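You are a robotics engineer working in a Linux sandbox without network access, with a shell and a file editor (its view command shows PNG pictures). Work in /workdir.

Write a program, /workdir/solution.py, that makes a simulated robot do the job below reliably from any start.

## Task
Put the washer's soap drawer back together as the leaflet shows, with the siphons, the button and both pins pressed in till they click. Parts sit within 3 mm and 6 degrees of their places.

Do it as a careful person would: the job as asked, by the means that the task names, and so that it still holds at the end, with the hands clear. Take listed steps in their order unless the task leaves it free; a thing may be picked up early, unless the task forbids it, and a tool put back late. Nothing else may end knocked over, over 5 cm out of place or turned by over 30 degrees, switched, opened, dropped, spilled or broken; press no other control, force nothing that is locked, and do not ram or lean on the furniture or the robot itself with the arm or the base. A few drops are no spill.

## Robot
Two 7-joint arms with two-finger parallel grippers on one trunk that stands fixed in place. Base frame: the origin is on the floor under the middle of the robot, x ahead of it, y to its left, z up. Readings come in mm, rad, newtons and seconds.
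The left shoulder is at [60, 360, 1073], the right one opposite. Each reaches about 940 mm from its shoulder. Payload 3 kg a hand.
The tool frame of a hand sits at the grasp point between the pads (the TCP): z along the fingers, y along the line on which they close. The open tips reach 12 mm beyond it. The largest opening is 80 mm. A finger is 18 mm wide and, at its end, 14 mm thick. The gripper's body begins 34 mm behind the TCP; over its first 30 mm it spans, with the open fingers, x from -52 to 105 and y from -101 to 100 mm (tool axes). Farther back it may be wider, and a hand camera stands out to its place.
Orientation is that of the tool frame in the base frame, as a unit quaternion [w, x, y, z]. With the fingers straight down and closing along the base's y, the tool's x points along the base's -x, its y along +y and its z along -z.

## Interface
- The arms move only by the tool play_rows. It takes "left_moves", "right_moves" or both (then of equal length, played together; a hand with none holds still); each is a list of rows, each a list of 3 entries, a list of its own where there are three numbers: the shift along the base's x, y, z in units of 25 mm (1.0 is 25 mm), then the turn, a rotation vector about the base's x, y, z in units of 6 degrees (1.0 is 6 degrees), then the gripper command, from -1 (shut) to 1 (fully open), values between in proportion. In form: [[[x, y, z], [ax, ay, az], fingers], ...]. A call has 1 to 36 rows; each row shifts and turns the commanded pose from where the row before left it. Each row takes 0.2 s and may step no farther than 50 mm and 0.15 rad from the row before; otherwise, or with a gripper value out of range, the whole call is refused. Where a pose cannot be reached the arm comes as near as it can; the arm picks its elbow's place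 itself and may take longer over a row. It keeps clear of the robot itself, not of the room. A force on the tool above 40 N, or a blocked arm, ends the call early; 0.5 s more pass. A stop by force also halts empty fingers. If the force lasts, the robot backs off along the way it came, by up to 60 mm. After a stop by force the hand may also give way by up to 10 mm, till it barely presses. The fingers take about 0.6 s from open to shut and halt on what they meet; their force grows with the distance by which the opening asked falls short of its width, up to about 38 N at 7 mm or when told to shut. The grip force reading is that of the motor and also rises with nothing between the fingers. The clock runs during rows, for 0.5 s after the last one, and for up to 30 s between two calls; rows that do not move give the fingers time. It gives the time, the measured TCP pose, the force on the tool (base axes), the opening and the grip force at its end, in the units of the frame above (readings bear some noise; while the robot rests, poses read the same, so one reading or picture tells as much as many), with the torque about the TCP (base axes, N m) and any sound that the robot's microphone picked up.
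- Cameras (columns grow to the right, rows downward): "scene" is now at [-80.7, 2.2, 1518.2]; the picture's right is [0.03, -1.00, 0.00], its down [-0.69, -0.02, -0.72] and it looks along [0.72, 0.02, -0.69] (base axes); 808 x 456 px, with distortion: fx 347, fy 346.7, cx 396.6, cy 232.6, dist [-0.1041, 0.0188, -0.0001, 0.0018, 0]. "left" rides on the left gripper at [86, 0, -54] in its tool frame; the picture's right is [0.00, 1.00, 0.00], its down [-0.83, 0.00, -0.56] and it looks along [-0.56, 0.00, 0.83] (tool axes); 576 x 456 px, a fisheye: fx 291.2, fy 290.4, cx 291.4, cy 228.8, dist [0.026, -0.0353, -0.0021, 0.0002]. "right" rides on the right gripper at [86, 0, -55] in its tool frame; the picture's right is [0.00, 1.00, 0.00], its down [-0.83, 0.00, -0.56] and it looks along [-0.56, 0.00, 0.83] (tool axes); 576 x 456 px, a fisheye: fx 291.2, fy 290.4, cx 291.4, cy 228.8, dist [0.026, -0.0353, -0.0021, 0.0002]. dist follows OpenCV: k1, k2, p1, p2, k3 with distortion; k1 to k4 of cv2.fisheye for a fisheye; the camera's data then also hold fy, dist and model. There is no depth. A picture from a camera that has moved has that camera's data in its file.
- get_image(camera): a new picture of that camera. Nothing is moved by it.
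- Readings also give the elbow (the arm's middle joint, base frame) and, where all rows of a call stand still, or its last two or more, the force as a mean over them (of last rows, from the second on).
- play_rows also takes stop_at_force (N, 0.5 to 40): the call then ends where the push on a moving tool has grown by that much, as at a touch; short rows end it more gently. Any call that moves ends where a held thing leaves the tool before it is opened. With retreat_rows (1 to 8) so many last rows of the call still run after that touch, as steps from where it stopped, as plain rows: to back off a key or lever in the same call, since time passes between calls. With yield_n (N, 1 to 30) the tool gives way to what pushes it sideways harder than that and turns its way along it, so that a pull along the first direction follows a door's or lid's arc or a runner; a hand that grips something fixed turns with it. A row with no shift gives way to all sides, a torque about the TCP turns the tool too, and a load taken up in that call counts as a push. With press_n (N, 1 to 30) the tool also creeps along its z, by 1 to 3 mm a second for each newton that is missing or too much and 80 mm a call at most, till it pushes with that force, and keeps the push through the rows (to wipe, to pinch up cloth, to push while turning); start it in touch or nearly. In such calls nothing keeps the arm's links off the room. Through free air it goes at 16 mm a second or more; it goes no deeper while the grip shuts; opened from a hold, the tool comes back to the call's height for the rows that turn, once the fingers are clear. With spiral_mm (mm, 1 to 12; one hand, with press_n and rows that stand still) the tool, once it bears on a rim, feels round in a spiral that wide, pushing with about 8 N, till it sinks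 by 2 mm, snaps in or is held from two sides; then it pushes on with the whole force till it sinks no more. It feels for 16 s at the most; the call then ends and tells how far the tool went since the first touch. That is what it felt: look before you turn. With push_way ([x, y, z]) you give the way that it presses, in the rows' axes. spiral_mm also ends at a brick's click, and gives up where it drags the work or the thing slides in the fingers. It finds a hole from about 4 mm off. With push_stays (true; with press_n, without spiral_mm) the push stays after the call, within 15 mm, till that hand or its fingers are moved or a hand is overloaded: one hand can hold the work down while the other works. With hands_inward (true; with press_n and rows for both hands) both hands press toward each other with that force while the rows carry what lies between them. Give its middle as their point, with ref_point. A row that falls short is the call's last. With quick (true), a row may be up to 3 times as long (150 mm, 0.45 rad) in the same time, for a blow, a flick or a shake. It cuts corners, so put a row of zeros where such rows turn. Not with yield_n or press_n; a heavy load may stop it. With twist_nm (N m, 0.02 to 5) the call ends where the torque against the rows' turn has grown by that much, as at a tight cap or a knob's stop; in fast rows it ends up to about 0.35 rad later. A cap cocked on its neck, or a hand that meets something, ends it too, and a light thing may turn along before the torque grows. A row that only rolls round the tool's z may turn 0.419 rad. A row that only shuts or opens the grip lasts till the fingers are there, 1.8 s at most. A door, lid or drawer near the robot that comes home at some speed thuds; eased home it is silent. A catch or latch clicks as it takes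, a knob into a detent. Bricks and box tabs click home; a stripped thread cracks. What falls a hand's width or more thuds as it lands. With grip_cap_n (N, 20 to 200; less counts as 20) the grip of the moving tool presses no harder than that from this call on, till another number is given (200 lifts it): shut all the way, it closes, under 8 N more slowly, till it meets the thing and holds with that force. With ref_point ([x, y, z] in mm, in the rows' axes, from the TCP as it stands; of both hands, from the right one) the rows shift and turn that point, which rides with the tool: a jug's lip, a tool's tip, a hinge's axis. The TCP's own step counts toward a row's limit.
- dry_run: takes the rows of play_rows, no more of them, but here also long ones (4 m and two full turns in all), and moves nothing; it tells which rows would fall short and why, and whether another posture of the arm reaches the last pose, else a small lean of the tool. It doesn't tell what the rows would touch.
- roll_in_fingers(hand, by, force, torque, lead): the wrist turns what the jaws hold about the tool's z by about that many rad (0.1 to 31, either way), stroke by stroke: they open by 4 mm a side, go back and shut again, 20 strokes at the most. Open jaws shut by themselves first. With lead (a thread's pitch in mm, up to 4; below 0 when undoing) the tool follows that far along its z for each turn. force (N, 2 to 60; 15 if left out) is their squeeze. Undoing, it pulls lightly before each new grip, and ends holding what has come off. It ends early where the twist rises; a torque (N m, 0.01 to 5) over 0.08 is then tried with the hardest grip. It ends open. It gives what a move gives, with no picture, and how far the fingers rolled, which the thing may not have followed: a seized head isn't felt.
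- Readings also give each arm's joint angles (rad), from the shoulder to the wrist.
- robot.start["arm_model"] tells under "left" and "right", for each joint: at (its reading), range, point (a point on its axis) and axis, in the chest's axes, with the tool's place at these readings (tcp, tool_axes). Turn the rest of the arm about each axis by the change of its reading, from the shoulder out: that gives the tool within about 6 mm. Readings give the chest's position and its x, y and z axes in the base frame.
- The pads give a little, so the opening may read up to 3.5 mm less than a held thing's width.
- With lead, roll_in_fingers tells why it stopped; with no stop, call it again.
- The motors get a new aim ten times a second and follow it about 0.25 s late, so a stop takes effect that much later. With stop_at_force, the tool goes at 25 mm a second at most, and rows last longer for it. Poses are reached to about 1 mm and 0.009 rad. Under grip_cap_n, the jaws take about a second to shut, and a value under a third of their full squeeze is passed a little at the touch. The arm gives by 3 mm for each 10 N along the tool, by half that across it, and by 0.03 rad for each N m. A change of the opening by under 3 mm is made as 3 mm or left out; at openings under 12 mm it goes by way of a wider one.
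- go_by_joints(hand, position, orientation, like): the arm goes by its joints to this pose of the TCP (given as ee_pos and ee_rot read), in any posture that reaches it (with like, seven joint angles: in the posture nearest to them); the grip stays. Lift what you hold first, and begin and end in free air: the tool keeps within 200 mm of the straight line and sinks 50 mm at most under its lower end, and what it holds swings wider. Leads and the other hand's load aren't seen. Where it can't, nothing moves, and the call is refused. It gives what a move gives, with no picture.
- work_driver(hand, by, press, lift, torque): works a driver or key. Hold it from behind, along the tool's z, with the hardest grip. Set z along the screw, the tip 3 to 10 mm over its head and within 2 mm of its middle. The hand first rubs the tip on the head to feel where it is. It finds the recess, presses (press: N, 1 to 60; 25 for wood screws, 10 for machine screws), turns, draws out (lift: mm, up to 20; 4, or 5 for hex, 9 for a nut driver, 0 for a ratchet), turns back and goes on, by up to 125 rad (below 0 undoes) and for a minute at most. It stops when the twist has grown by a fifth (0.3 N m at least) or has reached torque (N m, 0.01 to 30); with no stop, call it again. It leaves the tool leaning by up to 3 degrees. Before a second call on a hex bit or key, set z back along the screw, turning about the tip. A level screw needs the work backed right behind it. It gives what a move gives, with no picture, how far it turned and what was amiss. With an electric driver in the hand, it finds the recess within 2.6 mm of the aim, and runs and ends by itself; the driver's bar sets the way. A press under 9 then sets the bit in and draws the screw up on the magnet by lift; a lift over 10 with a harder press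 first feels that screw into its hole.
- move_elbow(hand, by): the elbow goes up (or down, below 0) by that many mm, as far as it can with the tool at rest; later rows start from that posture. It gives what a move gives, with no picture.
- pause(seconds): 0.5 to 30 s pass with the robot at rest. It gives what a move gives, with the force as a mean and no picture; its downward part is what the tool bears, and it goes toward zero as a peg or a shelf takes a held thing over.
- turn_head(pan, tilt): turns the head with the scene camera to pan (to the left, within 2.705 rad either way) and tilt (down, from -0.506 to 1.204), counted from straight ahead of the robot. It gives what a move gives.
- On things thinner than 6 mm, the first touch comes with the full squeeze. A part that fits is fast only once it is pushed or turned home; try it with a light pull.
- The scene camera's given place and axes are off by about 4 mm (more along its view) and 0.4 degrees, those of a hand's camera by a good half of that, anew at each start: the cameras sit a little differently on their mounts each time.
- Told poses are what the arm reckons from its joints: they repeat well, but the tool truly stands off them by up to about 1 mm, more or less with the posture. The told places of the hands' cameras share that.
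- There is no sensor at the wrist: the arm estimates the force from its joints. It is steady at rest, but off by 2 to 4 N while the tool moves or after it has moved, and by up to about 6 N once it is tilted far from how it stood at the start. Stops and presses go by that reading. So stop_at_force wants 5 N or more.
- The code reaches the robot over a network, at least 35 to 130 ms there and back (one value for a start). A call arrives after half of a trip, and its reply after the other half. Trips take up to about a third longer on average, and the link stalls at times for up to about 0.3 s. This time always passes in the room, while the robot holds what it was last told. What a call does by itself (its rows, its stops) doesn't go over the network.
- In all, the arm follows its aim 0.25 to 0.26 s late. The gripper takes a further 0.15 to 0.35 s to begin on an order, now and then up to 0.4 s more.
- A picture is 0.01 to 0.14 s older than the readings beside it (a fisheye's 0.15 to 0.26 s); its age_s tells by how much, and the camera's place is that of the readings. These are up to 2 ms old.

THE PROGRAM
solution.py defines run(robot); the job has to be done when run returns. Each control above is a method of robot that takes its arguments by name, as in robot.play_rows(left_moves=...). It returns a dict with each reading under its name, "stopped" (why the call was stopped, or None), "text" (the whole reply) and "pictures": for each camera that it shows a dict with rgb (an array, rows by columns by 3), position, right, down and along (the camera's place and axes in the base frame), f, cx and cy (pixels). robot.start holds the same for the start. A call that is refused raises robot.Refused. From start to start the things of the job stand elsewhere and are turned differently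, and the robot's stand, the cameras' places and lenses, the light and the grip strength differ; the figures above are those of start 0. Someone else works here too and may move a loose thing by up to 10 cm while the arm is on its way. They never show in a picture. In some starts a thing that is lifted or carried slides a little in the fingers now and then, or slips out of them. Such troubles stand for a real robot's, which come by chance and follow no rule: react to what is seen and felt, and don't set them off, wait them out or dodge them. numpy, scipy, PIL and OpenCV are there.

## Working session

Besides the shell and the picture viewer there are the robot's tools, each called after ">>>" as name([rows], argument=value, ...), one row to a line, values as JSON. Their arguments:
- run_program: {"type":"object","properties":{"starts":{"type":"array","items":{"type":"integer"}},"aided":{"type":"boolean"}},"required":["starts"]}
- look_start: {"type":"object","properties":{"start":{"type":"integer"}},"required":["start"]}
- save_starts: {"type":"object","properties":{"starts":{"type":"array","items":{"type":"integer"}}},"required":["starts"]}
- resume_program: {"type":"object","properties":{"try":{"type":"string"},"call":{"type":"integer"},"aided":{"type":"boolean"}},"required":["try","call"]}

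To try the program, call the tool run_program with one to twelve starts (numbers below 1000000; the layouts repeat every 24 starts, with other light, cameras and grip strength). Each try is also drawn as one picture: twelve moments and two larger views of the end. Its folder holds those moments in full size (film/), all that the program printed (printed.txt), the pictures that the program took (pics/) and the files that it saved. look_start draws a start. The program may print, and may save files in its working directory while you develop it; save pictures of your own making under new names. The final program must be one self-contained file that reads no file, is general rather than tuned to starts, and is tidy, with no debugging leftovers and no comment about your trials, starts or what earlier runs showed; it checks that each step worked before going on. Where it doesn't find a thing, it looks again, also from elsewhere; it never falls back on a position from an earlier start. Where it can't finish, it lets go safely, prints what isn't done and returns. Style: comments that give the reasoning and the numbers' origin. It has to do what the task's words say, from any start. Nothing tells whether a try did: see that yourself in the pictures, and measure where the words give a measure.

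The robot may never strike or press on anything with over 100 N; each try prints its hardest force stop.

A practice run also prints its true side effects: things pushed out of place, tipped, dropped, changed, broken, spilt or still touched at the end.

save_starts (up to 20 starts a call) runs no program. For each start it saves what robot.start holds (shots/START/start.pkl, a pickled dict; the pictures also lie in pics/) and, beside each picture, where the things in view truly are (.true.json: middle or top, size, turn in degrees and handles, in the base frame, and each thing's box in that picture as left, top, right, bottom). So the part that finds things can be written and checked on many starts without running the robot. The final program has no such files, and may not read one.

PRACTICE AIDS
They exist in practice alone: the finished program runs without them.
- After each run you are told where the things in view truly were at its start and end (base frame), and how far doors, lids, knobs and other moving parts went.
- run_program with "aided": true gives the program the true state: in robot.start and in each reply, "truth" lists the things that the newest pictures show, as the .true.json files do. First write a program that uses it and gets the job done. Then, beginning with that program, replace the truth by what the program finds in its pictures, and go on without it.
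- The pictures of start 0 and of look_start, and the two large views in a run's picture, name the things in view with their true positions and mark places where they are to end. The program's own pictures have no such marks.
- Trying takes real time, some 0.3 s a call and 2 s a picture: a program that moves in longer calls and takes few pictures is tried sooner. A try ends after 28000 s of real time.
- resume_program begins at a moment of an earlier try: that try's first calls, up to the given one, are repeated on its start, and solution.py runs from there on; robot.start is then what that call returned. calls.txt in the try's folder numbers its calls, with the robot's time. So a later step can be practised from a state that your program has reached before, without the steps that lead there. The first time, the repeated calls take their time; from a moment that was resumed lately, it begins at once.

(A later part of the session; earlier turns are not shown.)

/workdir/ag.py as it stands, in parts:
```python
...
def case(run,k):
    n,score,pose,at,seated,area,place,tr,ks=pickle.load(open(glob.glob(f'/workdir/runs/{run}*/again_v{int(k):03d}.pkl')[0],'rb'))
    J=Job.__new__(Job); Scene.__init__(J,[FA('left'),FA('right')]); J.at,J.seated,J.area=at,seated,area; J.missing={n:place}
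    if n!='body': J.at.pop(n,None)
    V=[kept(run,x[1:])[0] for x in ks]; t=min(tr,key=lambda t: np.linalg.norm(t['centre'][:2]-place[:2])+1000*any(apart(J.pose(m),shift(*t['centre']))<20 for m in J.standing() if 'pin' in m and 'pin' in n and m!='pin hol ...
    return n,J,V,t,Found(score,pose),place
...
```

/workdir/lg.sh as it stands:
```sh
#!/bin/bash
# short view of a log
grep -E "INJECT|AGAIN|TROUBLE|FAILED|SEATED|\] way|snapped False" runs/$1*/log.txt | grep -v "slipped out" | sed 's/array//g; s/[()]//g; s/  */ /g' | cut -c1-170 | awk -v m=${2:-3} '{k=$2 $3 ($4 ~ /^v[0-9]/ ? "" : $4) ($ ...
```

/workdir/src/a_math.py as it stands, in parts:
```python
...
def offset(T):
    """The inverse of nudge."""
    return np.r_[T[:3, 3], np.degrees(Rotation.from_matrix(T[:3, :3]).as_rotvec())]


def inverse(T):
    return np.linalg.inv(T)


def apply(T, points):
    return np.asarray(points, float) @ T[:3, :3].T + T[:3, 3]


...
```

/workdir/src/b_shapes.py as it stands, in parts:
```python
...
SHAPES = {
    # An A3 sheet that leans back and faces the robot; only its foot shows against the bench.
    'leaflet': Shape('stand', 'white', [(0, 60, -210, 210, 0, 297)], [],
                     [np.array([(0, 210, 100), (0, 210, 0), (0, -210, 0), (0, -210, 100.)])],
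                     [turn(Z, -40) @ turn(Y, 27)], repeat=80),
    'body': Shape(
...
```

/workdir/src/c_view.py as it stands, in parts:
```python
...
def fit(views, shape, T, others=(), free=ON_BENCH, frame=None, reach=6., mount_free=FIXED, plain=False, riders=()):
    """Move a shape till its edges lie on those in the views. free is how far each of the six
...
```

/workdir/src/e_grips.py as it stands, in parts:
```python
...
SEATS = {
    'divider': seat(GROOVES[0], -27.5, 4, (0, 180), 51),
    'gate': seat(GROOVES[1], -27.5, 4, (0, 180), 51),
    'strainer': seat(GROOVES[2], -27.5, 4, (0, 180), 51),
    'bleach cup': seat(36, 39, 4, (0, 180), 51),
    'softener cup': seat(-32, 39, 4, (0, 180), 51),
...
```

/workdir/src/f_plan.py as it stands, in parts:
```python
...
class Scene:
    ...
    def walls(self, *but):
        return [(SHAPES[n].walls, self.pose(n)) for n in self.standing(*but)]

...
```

```bash
cd /workdir && cat sv.py t31.py; ls runs/022_start32 | head -20; ls runs/022_start32/again* runs/022_start38/again* | wc -l; ./lg.sh 022_start32 3; ./lg.sh 022_start38 3
```

```text
from dev import *
# sv.py run scale cols n1 n2 ... : draw kept views
def kept(run,n):
    f=glob.glob(f'/workdir/runs/{run}*/v{int(n):03d}_*.pkl')[0]; p,tool,mount,op,white,items,others=pickle.load(open(f,'rb')); p['rgb']=cv2.imdecode(p['rgb'],1)
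    v=View(p,tool,mount,op,white); v.label=os.path.basename(f)[:-4]; return v,items,others
if __name__=='__main__':
    ims=[]
    for n in sys.argv[4:]:
        run,n=n.split(':') if ':' in n else (sys.argv[1],n)
        v,items,others=kept(run,n.rstrip('rc')); ims.append(draw(v,[] if n[-1]=='r' else [(SHAPES[a],b) for a,b,c in items],float(sys.argv[2]),others,label=v.label,crop=n[-1]=='c'))
    tile(ims,int(sys.argv[3]),'tmp/a.png')
from ag import *
n,J,V,t,f,place=case('022_start32',151); sh=SHAPES[n]
W=[witness(v,sh.colour,J.walls(),[]) for v in V]; pts,nr,ar=surface(sh,260); print(len(pts),ar,[ (np.abs(nr[:,k]-s)<.2).sum() for k in range(3) for s in (1,-1)])
def worth(T):
    p,nn=apply(T,pts),nr@T[:3,:3].T
    return [round((ask(p)*np.maximum(0,dot(nn,unit(v.eye-p)))).sum(),1) for v,ask in zip(V,W)]
print(worth(f.pose),t)
for yaw in range(0,180,15):
    T=shift(*t['centre'])@turn(Z,yaw)@turn(Y,88)@shift(*-sh.middle); print(yaw,worth(T))
again_v004.pkl
again_v021.pkl
again_v036.pkl
again_v040.pkl
again_v044.pkl
again_v048.pkl
again_v052.pkl
again_v056.pkl
again_v060.pkl
again_v064.pkl
again_v068.pkl
again_v072.pkl
again_v076.pkl
again_v080.pkl
again_v084.pkl
again_v088.pkl
again_v092.pkl
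again_v096.pkl
again_v100.pkl
again_v104.pkl
118
[31] INJECT drop divider [561.8 151. 843.9]
[39] AGAIN divider v004 0.76 [562.6 152.6 800.8] tilt 61 in body [ 34. -27.9 60.8] true [[563., 152., 800.], 61]
[39] way divider right pinch w3 o15 lean30 [-0. 6.5 21.8] [-0. -1. 0.]
[72] SEATED divider v015 0.94 0.94/48 [ 0.6 0.3 -0.1] true [[ 35.7, -27.1, 37. ], 0]
[88] INJECT drop gate [620.3 157.5 823.6]
[96] AGAIN gate v021 0.55 [619.3 158.1 777.7] tilt 0 in body [-23.9 -28.5 37.7] true [[619., 158., 777.], 0]
[116] SEATED gate v030 1.00 1.00/53 [-0.8 -0.4 -0.1] true [[-24.4, -27.7, 37. ], 0]
[132] INJECT drop strainer [686.4 164.6 821.4]
[140] AGAIN strainer v036 0.20 [687.2 166.1 782.7] tilt 5 in body [-91.9 -29. 42.7] true [[687., 165., 776.], 0]
[161] TROUBLE the strainer was not found
[169] AGAIN strainer v040 0.06 [764.1 818.7 771.4] tilt 61 in body [-230.3 -671.5 31.4] true [[687., 165., 776.], 0]
[188] TROUBLE the strainer was not found
[196] AGAIN strainer v044 0.08 [350.9 533.2 770.2] tilt 97 in body [ 208.1 -426.4 30.2] true [[687., 165., 776.], 0]
[217] TROUBLE the strainer was not found
[754] FAILED Traceback most recent call last:
[764] INJECT drop bleach cup [543.2 189. 852.7]
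[772] AGAIN bleach cup v125 0.68 [516.4 236.3 765.3] tilt 1 in body [ 71.5 -115.1 25.3] true [[516., 237., 762.], 0]
[792] SEATED bleach cup v135 1.00 1.00/78 [-1.4 -2.5 -0.6] true [[36. , 36.4, 26. ], 0]
[802] INJECT drop softener cup [622.1 141.9 852.6]
[810] AGAIN softener cup v137 0.30 [661.9 171. 783.8] tilt 7 in body [-68.4 -36.9 43.8] true [[652., 170., 774.], 88]
[831] TROUBLE the softener cup was not found
[839] AGAIN softener cup v141 0.31 [659.8 170.2 782.9] tilt 11 in body [-66.3 -36.3 42.9] true [[652., 170., 774.], 88]
[839] way softener cup left pinch w51 o63 lean0 [ 3.5 -0. 49.6] [ 0.2 0. -1. ]
[859] AGAIN softener cup v146 0.33 [538.5 313.6 764.7] tilt 165 in body [ 40.6 -190.7 24.7] true [[538., 316., 770.], 88]
[859] way softener cup left pinch w50 o62 lean0 [ 1.6 -0. 18. ] [-0.3 0. 1. ]
[861] TROUBLE the softener cup was not where it had been
[870] way softener cup left pinch w50 o62 lean0 [ 1.1 -0. 21.1] [-0.4 0. 0.9]
[886] TROUBLE the fingers met something on the way to the softener cup
[895] TROUBLE the fingers met something on the way to the softener cup
[912] TROUBLE the softener cup was not where it had been
[936] TROUBLE the fingers met something on the way to the softener cup
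[983] FAILED Traceback most recent call last:
[1014] INJECT drop bleach siphon [566.1 87.3 778.8]
[1025] AGAIN bleach siphon v192 0.15 [567.3 88.8 787.1] tilt 3 in body [34.8 37.9 47.1] true [[567., 87., 782.], 0]
[1044] TROUBLE the bleach siphon was not found
[1052] AGAIN bleach siphon v196 0.14 [567.3 88.6 786.6] tilt 2 in body [34.9 38.1 46.6] true [[567., 87., 782.], 0]
[1071] TROUBLE the bleach siphon was not found
[1081] AGAIN bleach siphon v200 0.25 [566. 87.2 779.6] tilt 1 in body [36.3 39.3 39.6] true [[567., 87., 782.], 0]
[1100] TROUBLE the bleach siphon was not found
[1618] FAILED Traceback most recent call last:
[1661] snapped False
[1662] SEATED softener siphon v283 0.40 0.46/82 [-0. -0.1 -0.2] true [[-31.6, 39.2, 31. ], 0]
[1662] way cover left seat w12 o28 lean10 [ 0. 0. 20.4] [-0. -0.2 -1. ]
[1679] AGAIN cover v285 0.73 [780.1 78.8 751.7] tilt 0 in body [-177. 65.3 11.7] true [[781., 79., 749.], 0]
[1699] SEATED cover v294 0.87 0.88/335 [-0.6 0.4 -0.1] true [[ 1.2, 39.3, 64. ], 0]
[1728] INJECT drop button [702.2 99. 799.1]
[1737] AGAIN button v302 0.77 [700.9 98.6 795.9] tilt 2 in body [-97.2 39. 55.9] true [[701., 99., 795.], 0]
[1769] SEATED button v313 0.97 1.00/32 [0.7 0. 0. ] true [[-99.4, 38.4, 54. ], 0]
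[1790] SEATED front v319 0.98 0.98/261 [-0.8 -0.6 -0. ] true [[120.7, 1.6, 35. ], 0]
[1827] SEATED first pin v327 0.95 0.98/41 [-0.3 -0.3 0.1] true [[ 17.1, 538.9, 8. ], 92, [105.8, 42.5, 56. ], 1]
[1851] INJECT drop second pin [ 564.9 -245.1 768.7]
[1862] AGAIN second pin v332 0.61 [ 581.9 -229.6 757.3] tilt 180 in body [ 56. 355.7 17.3] true [[ 581., -230., 756.], 180, [501., 77., 796.], 1]
[1862] way second pin left pinch w6 o18 lean0 [-0. -0. 5.5] [0. 0. 1.]
[1886] TROUBLE the right arm cannot get there: it found no way there; nothing moved
[1888] TROUBLE the right arm cannot get there: it found no way there; nothing moved
[1903] AGAIN second pin v340 0.33 [ 523.7 -110.7 749.1] tilt 92 in body [102. 231.5 9.1] true [[ 529., -118., 756.], 180, [501., 77., 796.], 1]
[1908] TROUBLE the second pin was not where it had been
[1919] AGAIN second pin v345 0.31 [ 539.1 -113.7 748.6] tilt 92 in body [ 87. 236.1 8.6] true [[ 529., -118., 756.], 180, [501., 77., 796.], 1]
[1922] TROUBLE the second pin was not where it had been
[1936] TROUBLE the second pin was not where it had been
[30] INJECT drop divider [651.1 241.4 867.9]
[38] AGAIN divider v002 0.80 [683.5 138.7 740.4] tilt 90 in body [178.6 -4.1 0.4] true [[683., 138., 741.], 90]
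[184] AGAIN body v034 0.89 [521.8 128.8 766.6] tilt 0 in body [-1.2 3.5 26.6] true [[522., 128., 772.], 0]
[305] AGAIN body v060 0.88 [517.9 173.8 766.7] tilt 0 in body [ 3. -5.6 26.7] true [[518., 173., 772.], 0]
[319] FAILED Traceback most recent call last:
[336] INJECT drop gate [535.9 129.7 776.6]
[344] AGAIN gate v072 0.63 [534.8 130.1 776.4] tilt 0 in body [-24.5 -26.6 36.4] true [[535., 130., 777.], 0]
[365] SEATED gate v081 1.00 1.00/56 [-0.8 -0.5 -0.1] true [[-25.9, -28. , 37. ], 0]
[376] INJECT drop strainer [611.2 175.5 843.2]
[384] AGAIN strainer v083 0.88 [605.4 203.1 741.5] tilt 90 in body [ 36.5 -108. 1.5] true [[606., 202., 741.], 90]
[384] way strainer left pinch w74 o80 lean0 [-10.6 0. 28. ] [ 1. 0. -0.]
[402] TROUBLE the fingers closed to 0.0 mm on the strainer, not 26
[413] TROUBLE the fingers closed to 0.0 mm on the strainer, not 26
[426] AGAIN strainer v093 0.78 [707.5 162.7 744.2] tilt 86 in body [ -19.1 -202.7 4.2] true [[708., 162., 744.], 87]
[426] way strainer left pinch w74 o80 lean0 [-12.1 0. 20.8] [ 1. 0. -0.1]
[458] SEATED strainer v104 0.83 0.83/46 [3.5 0.1 0.9] true [[-93.2, -28.4, 36. ], 0]
[471] INJECT drop bleach cup [460.4 178.7 843.6]
[479] AGAIN bleach cup v106 0.48 [459.9 177. 765.5] tilt 3 in body [33.8 40.2 25.5] true [[460., 178., 766.], 0]
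[497] TROUBLE the bleach cup was not where it had been
[505] AGAIN bleach cup v114 0.21 [598.6 119.9 801.6] tilt 99 in body [42.8 39.6 61.6] true [[607., 118., 768.], 1]
[524] TROUBLE the bleach cup was not found
[532] AGAIN bleach cup v118 0.20 [599.4 119.4 800.5] tilt 98 in body [41.9 40. 60.5] true [[607., 118., 768.], 1]
[551] TROUBLE the bleach cup was not found
[1040] FAILED Traceback most recent call last:
[1049] INJECT drop softener cup [710.3 6.3 833.7]
[1057] AGAIN softener cup v191 0.84 [711.8 -11.5 762. ] tilt 0 in body [-83.7 158.2 22. ] true [[712., -12., 762.], 0]
[1066] TROUBLE the left hand did not get to its place stopped in row 2 left hand: the held thing left the tool; the commanded pose is now the measured one
[1075] AGAIN softener cup v196 0.87 [714.5 -11.4 762.8] tilt 0 in body [-86.4 157.9 22.8] true [[714., -12., 762.], 0]
[1086] TROUBLE the left arm cannot get there: it found no way there; nothing moved
[1088] TROUBLE the left arm cannot get there: it found no way there; nothing moved
[1090] TROUBLE the left arm cannot get there: it found no way there; nothing moved
[1118] FAILED Traceback most recent call last:
[1147] INJECT drop bleach siphon [606. 119.1 819.9]
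[1155] AGAIN bleach siphon v208 0.21 [605. 105.3 788.5] tilt 98 in body [35.6 52.6 48.5] true [[606., 118., 784.], 1]
[1174] TROUBLE the bleach siphon was not found
[1184] AGAIN bleach siphon v212 0.25 [606.6 118.8 780.4] tilt 2 in body [35.6 39.1 40.4] true [[606., 118., 784.], 1]
[1203] TROUBLE the bleach siphon was not found
[1211] AGAIN bleach siphon v216 0.18 [607.1 119.2 781.7] tilt 2 in body [35.2 38.7 41.7] true [[606., 118., 784.], 1]
[1232] TROUBLE the bleach siphon was not found
[1746] INJECT drop softener siphon [519.1 -74.2 812.7]
[1754] AGAIN softener siphon v293 0.90 [ 523.5 -161.7 750.4] tilt 86 in body [ 85.3 327.4 10.4] true [[ 523., -162., 750.], 87]
[1800] snapped False
[1801] SEATED softener siphon v306 0.44 0.49/79 [-1.4 0.7 -0.2] true [[-30.7, 40.2, 35. ], 1]
[1811] INJECT drop cover [661.4 -16.1 828.3]
[1819] AGAIN cover v308 0.91 [670.2 -72.4 749.6] tilt 0 in body [-48.2 223.7 9.6] true [[670., -73., 749.], 0]
[1840] SEATED cover v317 0.60 0.64/394 [ 1.2 3. -1.2] true [[ 2.9, 40. , 67. ], 1]
[1851] TROUBLE the right arm cannot get there: it found no way there; nothing moved
[1853] TROUBLE the right arm cannot get there: it found no way there; nothing moved
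[1855] TROUBLE the right arm cannot get there: it found no way there; nothing moved
[1898] way front left seat w8 o24 lean10 [ 6.9 0. 72.9] [ 0. 0.2 -1. ]
[1900] way front left seat w8 o24 lean10 [ 6.9 0. 72.9] [ 0. 0.2 -1. ]
[1902] way front left seat w8 o24 lean10 [ 6.9 0. 72.9] [ 0. 0.2 -1. ]
[1963] INJECT drop first pin [519.8 -57.7 791.4]
[1972] AGAIN first pin v320 0.69 [529. -66.8 748.7] tilt 92 in body [ 89.7 234. 8.7] true [[ 769., -343., 748.], 92, [529., -67., 748.], 92]
[2013] SEATED first pin v331 0.95 1.00/41 [-1. -0.3 -0. ] true [[-187.1, 475.8, 8. ], 92, [104.1, 41.6, 55. ], 0]
[2023] INJECT drop second pin [ 637.5 -185.8 790.4]
[2031] AGAIN second pin v333 0.70 [ 713. -202.5 747.9] tilt 90 in body [-112.9 344. 7.9] true [[ 713., -203., 748.], 92, [538., 126., 795.], 0]
[2074] SEATED second pin v344 1.00 1.00/40 [1.4 0.7 0. ] true [[105.8, -40.8, 55. ], 0, [106.1, 42.8, 55. ], 1]
```

```bash
cd /workdir && grep -E "^\[(10[56][0-9]|107[0-6])\]" runs/022_start38/log.txt | cut -c1-260; echo; grep -h -B3 -A1 "left the tool" runs/0{19,20,21}*/log.txt runs/022_start32/log.txt | cut -c1-220 | head -50
```

```text
[1050] travel left 850 0.8 0.4 [-0.1  1.   1.   1.3 -0.8  1.3 -2.8]
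[1052] travel left 930 1.2 0.5 [-0.   0.9  0.8  1.3 -0.6  1.2 -1.3]
[1057] AGAIN softener cup v191 0.84 [711.8 -11.5 762. ] tilt 0 in body [-83.7 158.2  22. ] true [(array([712., -12., 762.]), 0)]
[1058] travel left 828 1.1 0.2 [ 0.   1.1  0.8  1.2 -0.8  1.1 -1.7]
[1059] locate softener cup v195 0.82 0.91/278 [ 0.4  0.2 -0.1  0.   0.   0. ]
[1064] grasp softener cup 8.8 10
[1065]    >> stopped in row 3 (left hand): the held thing left the tool; the commanded pose is now the measured one
[1065] TROUBLE the softener cup slipped out of the fingers
[1066]    >> stopped in row 2 (left hand): the held thing left the tool; the commanded pose is now the measured one
[1066] travel left 798 667.7 143.4 [ 0.   1.2  0.7  1.2 -0.8  1.1 -1.6]
[1066] TROUBLE the left hand did not get to its place (stopped in row 2 (left hand): the held thing left the tool; the commanded pose is now the measured one)
[1075] AGAIN softener cup v196 0.87 [714.5 -11.4 762.8] tilt 0 in body [-86.4 157.9  22.8] true [(array([714., -12., 762.]), 0)]

[238] == checkpoint button
[241] locate button v065 0.94/64 [ 0.  -0.8 -0.2  0.4 -0.   0. ]
[245] grasp button 6.5 8.0
[247]    >> stopped in row 5 (right hand): the held thing left the tool; the commanded pose is now the measured one
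[247] tion.py", line 656, in move
--
[94] travel left 828 0.9 0.2 [-1.3  0.7  1.2  2.4 -1.1  0.8 -2.4]
[95] locate bleach cup v023 0.90/270 [ 0.8 -0.2 -0.1  0.   0.  -0.1]
[99] grasp bleach cup 8.7 10
[101]    >> stopped in row 8 (left hand): the held thing left the tool; the commanded pose is now the measured one
[101] .py", line 666, in move
--
[1662] way cover left seat w12 o28 lean10 [ 0.   0.  20.4] [-0.  -0.2 -1. ]
[1664] locate cover v284 0.82 0.82/521 [ 0.1 -0.9 -0.1  0.   0.  -0. ]
[1669] grasp cover 11.1 12
[1671]    >> stopped in row 5 (left hand): the held thing left the tool; the commanded pose is now the measured one
[1671] TROUBLE the cover slipped out of the fingers
```

```bash
cd /workdir && grep -E "^\[(38[4-9]|39[0-9]|40[0-9]|41[0-9]|42[0-9]|43[0-9]|44[0-9])\]" runs/022_start38/log.txt | cut -c1-200 | head -50; python sv.py 022_start38 0.8 3 87 88 89 97 98 99
```

```text
[384] AGAIN strainer v083 0.88 [605.4 203.1 741.5] tilt 90 in body [  36.5 -108.     1.5] true [(array([606., 202., 741.]), 90)]
[384] way strainer left pinch w74 o80 lean0 [-10.6   0.   28. ] [ 1.  0. -0.]
[385] travel left 812 1.9 0.3 [-0.5  0.7  0.8  2.1 -0.8  0.7 -2.3]
[386] locate strainer v087 0.60 0.80/168 [ 0.1  0.4  1.   0.2  0.  -0. ]
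[391] grasp strainer 72.5 74.00000000000001
[393] travel left 851 0.4 0.7 [-0.4  1.   0.9  2.  -0.1  0.3 -1.4]
[394] load strainer v088 0.30/182 [-1.6 -0.1 -1.  -0.2 -5.9 -0.4] 72.5
[394] load strainer v089 0.50/173 [-9.6  0.3  6.9 -0.9 14.7 -1.5] 72.5
[397] load strainer v090 0.41/325 [-1.5  0.2  1.6  0.5 -0.5  0.4] 39.2
[399] meet [ 0.1 -0.5 -0.6 -0.1 -0.3 -0.2]
[400] grasp strainer 0.0 26.0
[402] TROUBLE the fingers closed to 0.0 mm on the strainer, not 26
[404] travel left 820 0.5 0.7 [-0.5  1.1  1.   2.  -0.1  0.2 -1.5]
[405] load strainer v091 0.48/170 [-0.5 -0.1  0.4 -0.  -0.1 -0.2] 72.5
[408] load strainer v092 0.39/319 [ 0.6  0.3 -0.7  1.2  0.9  1.3] 40.0
[410] meet [-0.1 -0.1  0.1 -0.2 -0.1 -0.1]
[411] grasp strainer 0.0 26.0
[413] TROUBLE the fingers closed to 0.0 mm on the strainer, not 26
[419] travel left 817 1.2 0.4 [-0.3  0.7  0.8  1.6 -0.6  1.  -2.5]
[426] AGAIN strainer v093 0.78 [707.5 162.7 744.2] tilt 86 in body [ -19.1 -202.7    4.2] true [(array([708., 162., 744.]), 87)]
[426] way strainer left pinch w74 o80 lean0 [-12.1   0.   20.8] [ 1.   0.  -0.1]
[428] locate strainer v097 0.49 0.50/161 [ 0.1  0.1  1.9  0.3  0.  -0. ]
[433] grasp strainer 72.5 74.00000000000001
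[435] travel left 834 1.3 0.2 [-0.4  1.   0.9  2.  -0.2  0.3 -1.2]
[436] load strainer v098 0.26/168 [-2.3  0.  -0.3 -0.3  0.3  0.9] 72.5
[439] load strainer v099 0.36/319 [-3.2  0.1  1.  -0.1  4.7  1.4] 40.0
[441] meet [ 0.9 -0.5  0.  -0.  -0.2  0.4]
[442] grasp strainer 25.0 26.0
[446] travel left 883 0.8 0.3 [-2.5  0.9  2.2  2.6 -0.7  1.3  0.1]
[448] locate body v100 0.99 0.99/140 [-0.9 -0.2 -0.4  0.   0.  -0.1]
[448] load strainer v101 0.73/150 [-1.2  0.   0.5  0.  -1.  -0.4] 25.0
```

View /workdir/tmp/a.png

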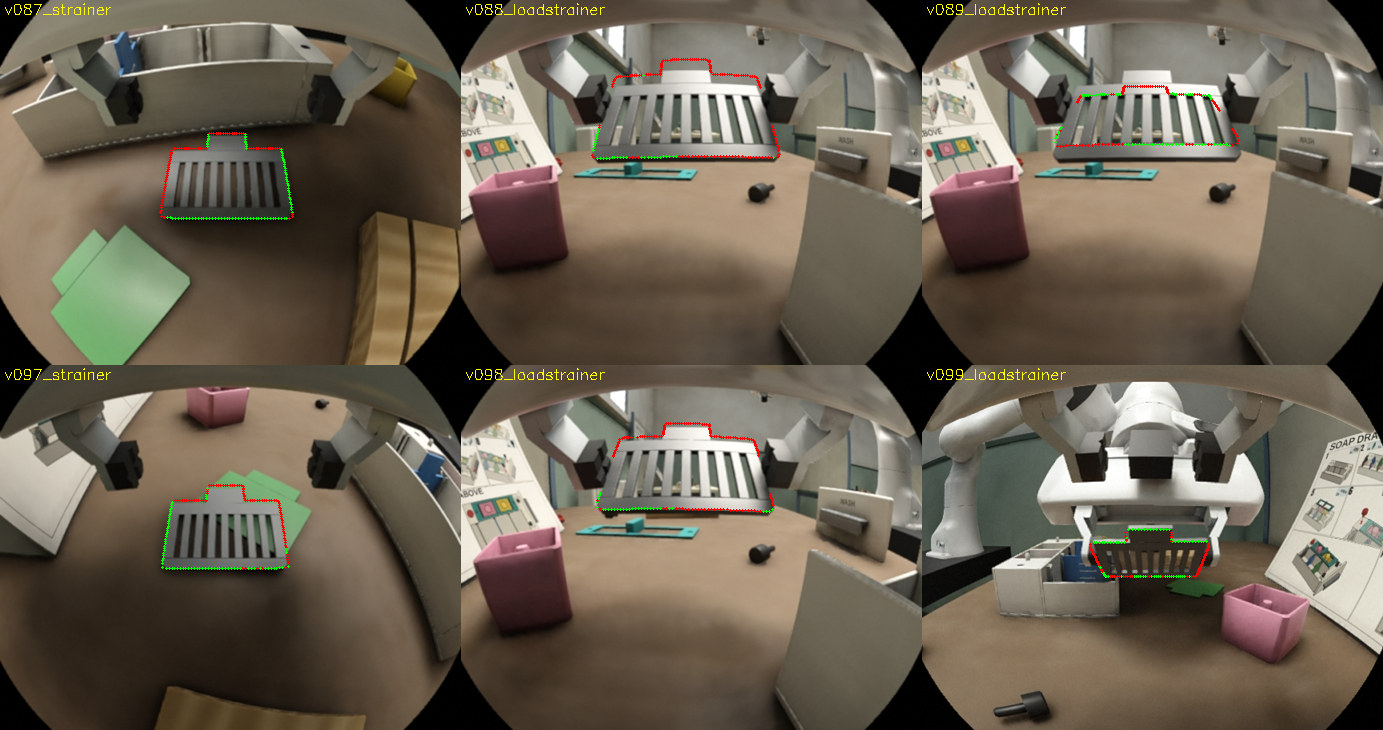

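```bash
cd /workdir && for d in runs/0{18,19,20,21,22}*; do awk -v d=$d '/\] load /{ if ($1==p1) {print d, prev; print d, $0}; p1=$1; prev=$0 }' $d/log.txt; done | cut -c6-150 | head -40; echo; cat runs/021*/log.txt runs/020*/log.txt | awk '/\] load /{n=$3; if ($4 !~ /^v/) n=$3 $4; for(i=4;i<=NF;i++) if ($i ~ /^[01]\.[0-9]+\//) {split($i,a,"/"); print n, a[1]}}' | sort | awk '{v[$1]=v[$1] " " $2} END{for(k in v) print k, v[k]}' | cut -c1-140
```

```text
019_start11 [120] load softener cup v032 0.63/235 [-0.2  0.   0.5  0.  -0.1 -4.9] 8.9
019_start11 [120] load softener cup v033 0.85/228 [-1.7 -0.   1.1 -0.4  0.6 -4.3] 8.9
019_start20 [120] load softener cup v032 0.59/240 [-0.2 -0.  -1.1 -0.   0.  -0.7] 8.8
019_start20 [120] load softener cup v033 0.86/235 [-1.8  0.1  0.1 -0.   0.7  0. ] 8.8
019_start20 [321] load first pin v076 0.43/7 [ 1.4  0.   0.5 -0.   0.   0. ] 4.9
019_start20 [321] load first pin v077 1.00/4 [ 0.9 -0.   1.7  0.  12.3 -0. ] 4.9
019_start20 [339] load first pin v085 0.60/42 [ 0.   0.  -3.3  0.   0.   0. ] 14.6
019_start20 [339] load first pin v086 0.81/47 [-3.  -0.  -2.9  0.   8.3  0. ] 14.6
019_start20 [428] load first pin v126 0.53/47 [ 0.   0.   3.2 -0.   0.   0. ] 14.6
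019_start20 [428] load first pin v127 0.69/45 [ 1.4  0.   4.4 -0.  -4.8  0. ] 14.6
019_start3 [118] load softener cup v030 0.38/234 [-0.1  0.   0.1 -0.  -0.1  1.8] 8.9
019_start3 [118] load softener cup v031 0.87/221 [-3.5  0.   0.9  0.   0.8  0.5] 8.9
019_start3 [148] load bleach siphon v040 0.52/93 [ 0.   0.   1.2  0.  -0.   0. ] 21.4
019_start3 [148] load bleach siphon v041 0.68/87 [ -0.3  -0.    3.   -0.1 -10.2   0. ] 21.4
019_start8 [88] load bleach cup v023 0.56/246 [-0.2  0.   0.6 -0.  -0.   0.4] 8.9
019_start8 [88] load bleach cup v024 0.83/238 [-1.8 -0.   1.3  0.   0.6 -0.1] 8.9
019_start8 [222] load softener siphon v064 0.40/96 [-0.   0.   1.5  0.  -0.   0. ] 21.5
019_start8 [222] load softener siphon v065 0.60/94 [ 0.1 -0.   2.3  0.  -5.1  0. ] 21.5
019_start8 [224] load softener siphon v067 0.38/94 [-0.  -0.  -0.1 -0.  -0.1 -0. ] 21.5
019_start8 [224] load softener siphon v068 0.59/91 [ 1.1 -0.   0.5 -0.1 -7.5  0. ] 21.5
019_start8 [262] load softener siphon v086 0.12/91 [ 0.  -0.   3.1  0.   0.   0. ] 21.5
019_start8 [262] load softener siphon v087 0.67/108 [-0.7 -0.1 -0.9 -0.  25.9 -0. ] 21.5
019_start8 [283] load softener siphon v095 0.33/106 [ 0.   0.  -1.2 -0.   0.1 -0. ] 21.5
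019_start8 [283] load softener siphon v096 0.72/116 [-1.3 -0.  -1.6  0.1 12.3  0. ] 21.5
020_start10 [99] load bleach cup v024 0.43/236 [-0.1  0.   0.3 -0.  -0.   1. ] 8.8
020_start10 [99] load bleach cup v025 0.91/229 [-2.  -0.   0.9 -0.   0.1 -0.4] 8.8
020_start20 [120] load softener cup v032 0.67/244 [-0.1  0.  -0.5  0.   0.  -0.5] 8.8
020_start20 [120] load softener cup v033 0.87/238 [-1.5 -0.   0.5 -0.   0.5  0.5] 8.8
020_start3 [118] load softener cup v030 0.62/233 [-0.1  0.   0.1  0.  -0.   1.2] 8.9
020_start3 [118] load softener cup v031 0.77/229 [-1.8  0.   0.8 -0.   1.1  0.5] 8.9
020_start8 [69] load strainer v017 0.55/157 [-0.7  0.  -1.1 -0.2  0.3 -0. ] 25.2
020_start8 [69] load strainer v018 0.71/155 [-0.8  0.   0.8 -0.1  0.1 -0.2] 25.2
020_start8 [105] load softener cup v028 0.46/248 [-0.  -0.   1.1 -0.  -0.   0.1] 8.9
020_start8 [105] load softener cup v029 0.74/238 [-2.2  0.   1.4 -0.   1.   0.2] 8.9
021_start33 [85] load strainer v020 0.58/149 [-0.4  0.   1.2  0.  -0.   0.1] 24.6
021_start33 [85] load strainer v021 0.93/140 [-1.1  0.   7.1  0.1  1.   0. ] 24.6
021_start8 [69] load strainer v017 0.62/152 [-1.5  0.   5.4 -0.1  3.6  0. ] 24.8
021_start8 [69] load strainer v018 0.93/148 [-1.   0.   8.9  0.1  1.   0.1] 24.8
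021_start8 [88] load bleach cup v024 0.59/245 [-0.1  0.   1.8 -0.  -0.   0.9] 8.9
021_start8 [88] load bleach cup v025 0.89/234 [-2.1 -0.   2.   0.1  0.5  0.7] 8.9

softenercup  0.46 0.52 0.56 0.58 0.59 0.62 0.65 0.67 0.71 0.74 0.75 0.77 0.82 0.82 0.82 0.85 0.87 0.88 0.88 0.92 0.93
divider  0.96 0.97 0.97 0.97 0.97 0.98 0.98 0.98 0.98 0.98 0.98 0.99 0.99 0.99 0.99 0.99 0.99 0.99 1.00 1.00
secondpin  0.50 0.51 0.53 0.65 0.65 0.72 0.76 0.79 0.82 0.83 0.85 0.88 0.88 0.89 0.90 0.91 0.97 1.00
front  0.66 0.73 0.75 0.76 0.76 0.79 0.80 0.88 0.90 0.92 0.92 0.94 0.94 0.95 0.95 0.95 0.95 0.95 0.95 0.95 0.96 0.96 0.98 0.98
strainer  0.55 0.56 0.58 0.62 0.64 0.71 0.74 0.75 0.85 0.87 0.89 0.91 0.93 0.93 0.95 0.97 0.97 0.97 0.97 0.97 0.99 0.99 0.99
firstpin  0.27 0.27 0.33 0.35 0.50 0.50 0.51 0.53 0.55 0.55 0.57 0.57 0.58 0.58 0.59 0.62 0.62 0.66 0.67 0.67 0.67 0.68 0.75 0.81 0.81 0.82 
body  0.77 0.80 0.82 0.85 0.87 0.92 0.97
bleachcup  0.43 0.59 0.70 0.73 0.74 0.74 0.81 0.82 0.82 0.84 0.85 0.85 0.85 0.85 0.85 0.87 0.88 0.89 0.90 0.91
gate  0.97 0.97 0.97 0.98 0.98 0.98 0.99 0.99 0.99 0.99 0.99 0.99 0.99 0.99 0.99 0.99 0.99 0.99 0.99 1.00 1.00
bleachsiphon  0.24 0.25 0.28 0.78 0.81 0.83 0.83 0.85 0.88 0.88 0.89 0.89 0.89 0.90 0.91 0.92 0.94 0.95 0.95 0.95 0.96 0.96 0.97 0.98 0.99 1
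softenersiphon  0.49 0.51 0.55 0.57 0.60 0.60 0.64 0.66 0.67 0.70 0.73 0.74 0.74 0.76 0.77 0.79 0.81 0.86 0.86 0.88 0.89 0.91 0.92 0.93 0.94
cover  0.90 0.90 0.90 0.91 0.92 0.92 0.92 0.92 0.92 0.92 0.93 0.93 0.93 0.93 0.94 0.94 0.94 0.94 0.95 0.95
button  0.36 0.73 0.75 0.79 0.79 0.80 0.83 0.83 0.84 0.86 0.86 0.88 0.89 0.90 0.90 0.90 0.90 0.92 0.93 0.93 0.94 0.95 0.95 0.96 0.98 0.98 1.
```

```bash
cd /workdir && for d in runs/021* runs/022*; do awk '/== checkpoint/{n=$4 $5} /\] down /{last=$0} /\] (press|snapped|SEATED)|checkpoint/{ if(last!=""){ gsub(/[\[\]]/," ",last); split(last,a," "); print prevn, a[5], a[12]; last=""} } {prevn=n}' $d/log.txt; done | sort | awk '{v[$1]=v[$1] " " $2 "(" int($3) ")"} END{for(k in v) print k, v[k]}' | cut -c1-160
```

```text
softenercup  -0.(2) -0.2(2) 0.1(4) 0.4(5)
divider  -0.1(3) -0.3(1) -0.5(1) -0.5(2) -0.9(2) 0.3(1) 1.3(4)
secondpin  3.6(10) 5.3(0) 7.(2) 8.1(0) 9.8(-1)
front  -0.1(0) -0.3(0) 0.2(5) 0.4(4) 0.5(8)
strainer  -0.(2) -0.3(2) -0.5(3) -0.6(3) -0.7(0) -0.7(3) 0.1(1) 54.2(0)
firstpin  3.3(11) 3.5(-2) 5.(9) 6.(1) 6.3(1) 6.4(1)
bleachcup  -0.1(2) -0.2(5) -0.3(4) 0.1(4) 0.3(5) 1.1(1)
gate  -0.1(3) -0.1(4) -0.2(3) -0.3(1) -0.4(2) -0.6(2) 0.(3) 0.1(3)
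bleachsiphon  0.6(5) 1.3(3) 1.8(0) 2.3(1) 32.3(1)
softenersiphon  -1.5(5) -2.3(3) 1.2(4) 2.4(2) 2.6(0) 3.1(1)
cover  0.4(3) 0.7(5) 0.9(3) 1.1(10) 1.1(7) 3.2(-1)
button  1.4(4) 1.5(5) 1.6(3) 2.4(9) 3.2(0)
```

```bash
cd /workdir && cat > t32.py <<'E'
from ag import *
import collections
def crown(sh):
    if sh.kind!='peg': return sh
    s=copy.copy(sh); s.pieces=sh.pieces[1:]; return s
R=collections.defaultdict(list)
for run,ks in (('022_start32',(4,21,36,125,137,146,192,196,200,285,302,332)),('022_start38',(2,72,83,93,106,114,191,208,212,216,293,308,320,333))):
  for k in ks:
    n,J,V,t,f,place=case(run,k); tb=apply(inverse(J.at['body']),t['centre'])
    for m,st in SEATS.items():
        sh=SHAPES[m]; T=J.at['body']@st.poses[0]; c=apply(st.poses[0],sh.middle)
        if np.linalg.norm(apply(T,sh.middle)[:2]-place[:2])>130: continue
        lab='seated' if m in J.seated else 'FELL' if m==n and np.linalg.norm(tb-c)<8 else 'absent'
        r=fit(V,crown(sh),T,J.walls(m),(2,2,3 if st.clicks else .5,.1,.1,2),T,reach=3,plain=True)
        R[m,lab].append(f'{r.rough:.2f}/{r.count}'+(f'@{offset(inverse(T)@r.pose)[2]:.0f}' if st.clicks else ''))
for k in sorted(R): print(k,' '.join(R[k]))
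E
python t32.py
```

```text
('bleach cup', 'FELL') 0.96/167
('bleach cup', 'absent') 0.00/138 0.00/111 0.00/94 0.00/110 0.89/224 0.95/170 0.84/173
('bleach cup', 'seated') 0.99/194 0.93/97 0.93/84 1.00/55
('bleach siphon', 'FELL') 0.67/144@2 0.64/146@2 0.68/147@2 0.74/149@3 0.74/148@2 0.78/148@2
('bleach siphon', 'absent') 0.11/134@-1 0.03/129@0 0.02/130@0 0.22/134@0 0.07/134@1 0.15/145@5
('button', 'FELL') 0.89/152@2
('button', 'absent') 0.00/95@0 0.00/89@0 0.00/98@0 0.00/93@0 0.00/94@0 0.00/88@0
('cover', 'absent') 0.00/1077 0.00/1088 0.00/821 0.00/785 0.00/1117 0.00/1017 0.00/1014 0.00/1020 0.00/1092 0.00/1047 0.00/1017 0.00/1006 0.00/1012
('cover', 'seated') 0.67/1243
('divider', 'absent') 0.21/123 0.00/185 0.00/110 0.00/111 0.00/114 0.00/113 0.00/113
('divider', 'seated') 0.84/121 0.90/119 0.88/121 0.92/118 0.79/112 0.91/112 0.78/112
('first pin', 'absent') 0.16/106@-3 0.13/86@1 0.07/113@0 0.08/111@-1 0.12/112@-1 0.06/106@-0 0.15/113@-2 0.12/110@-3 0.09/115@1 0.16/113@-3 0.16/112@-3
('front', 'absent') 0.20/488 0.23/510 0.20/480 0.21/482 0.23/479 0.19/479 0.22/759 0.21/512 0.20/512 0.22/512
('gate', 'FELL') 0.86/138 0.97/146
('gate', 'absent') 0.00/131
('gate', 'seated') 0.96/168 0.86/167 0.81/137 0.83/117 0.78/119 0.84/120 0.89/161 0.90/124 1.00/149 0.74/123 0.76/121 0.70/120
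('second pin', 'absent') 0.18/118@7 0.13/117@7 0.12/107@-1 0.19/108@-2 0.10/107@-1 0.19/91@-2 0.12/103@-3 0.08/112@1 0.12/112@-1 0.11/107@-2 0.14/111@-2
('softener cup', 'absent') 0.01/93 0.00/139 0.00/113 0.00/141 0.00/91 0.00/93 0.00/90 0.00/0 0.00/96 0.00/82 0.00/116 0.00/61 0.00/85 0.00/89 0.00/60
('softener siphon', 'absent') 0.03/130@-0 0.08/136@-1 0.08/131@1 0.06/137@-1 0.03/136@0 0.04/134@-0 0.03/136@-0 0.04/137@0 0.01/136@-0 0.05/128@-0 0.03/138@-0 0.03/138@-1 0.03/137@-0
('softener siphon', 'seated') 0.55/134@-8 0.38/128@3
('strainer', 'FELL') 0.79/122
('strainer', 'absent') 0.24/113 0.22/175 0.76/147 0.69/131 0.89/112 0.15/178 0.13/87
```

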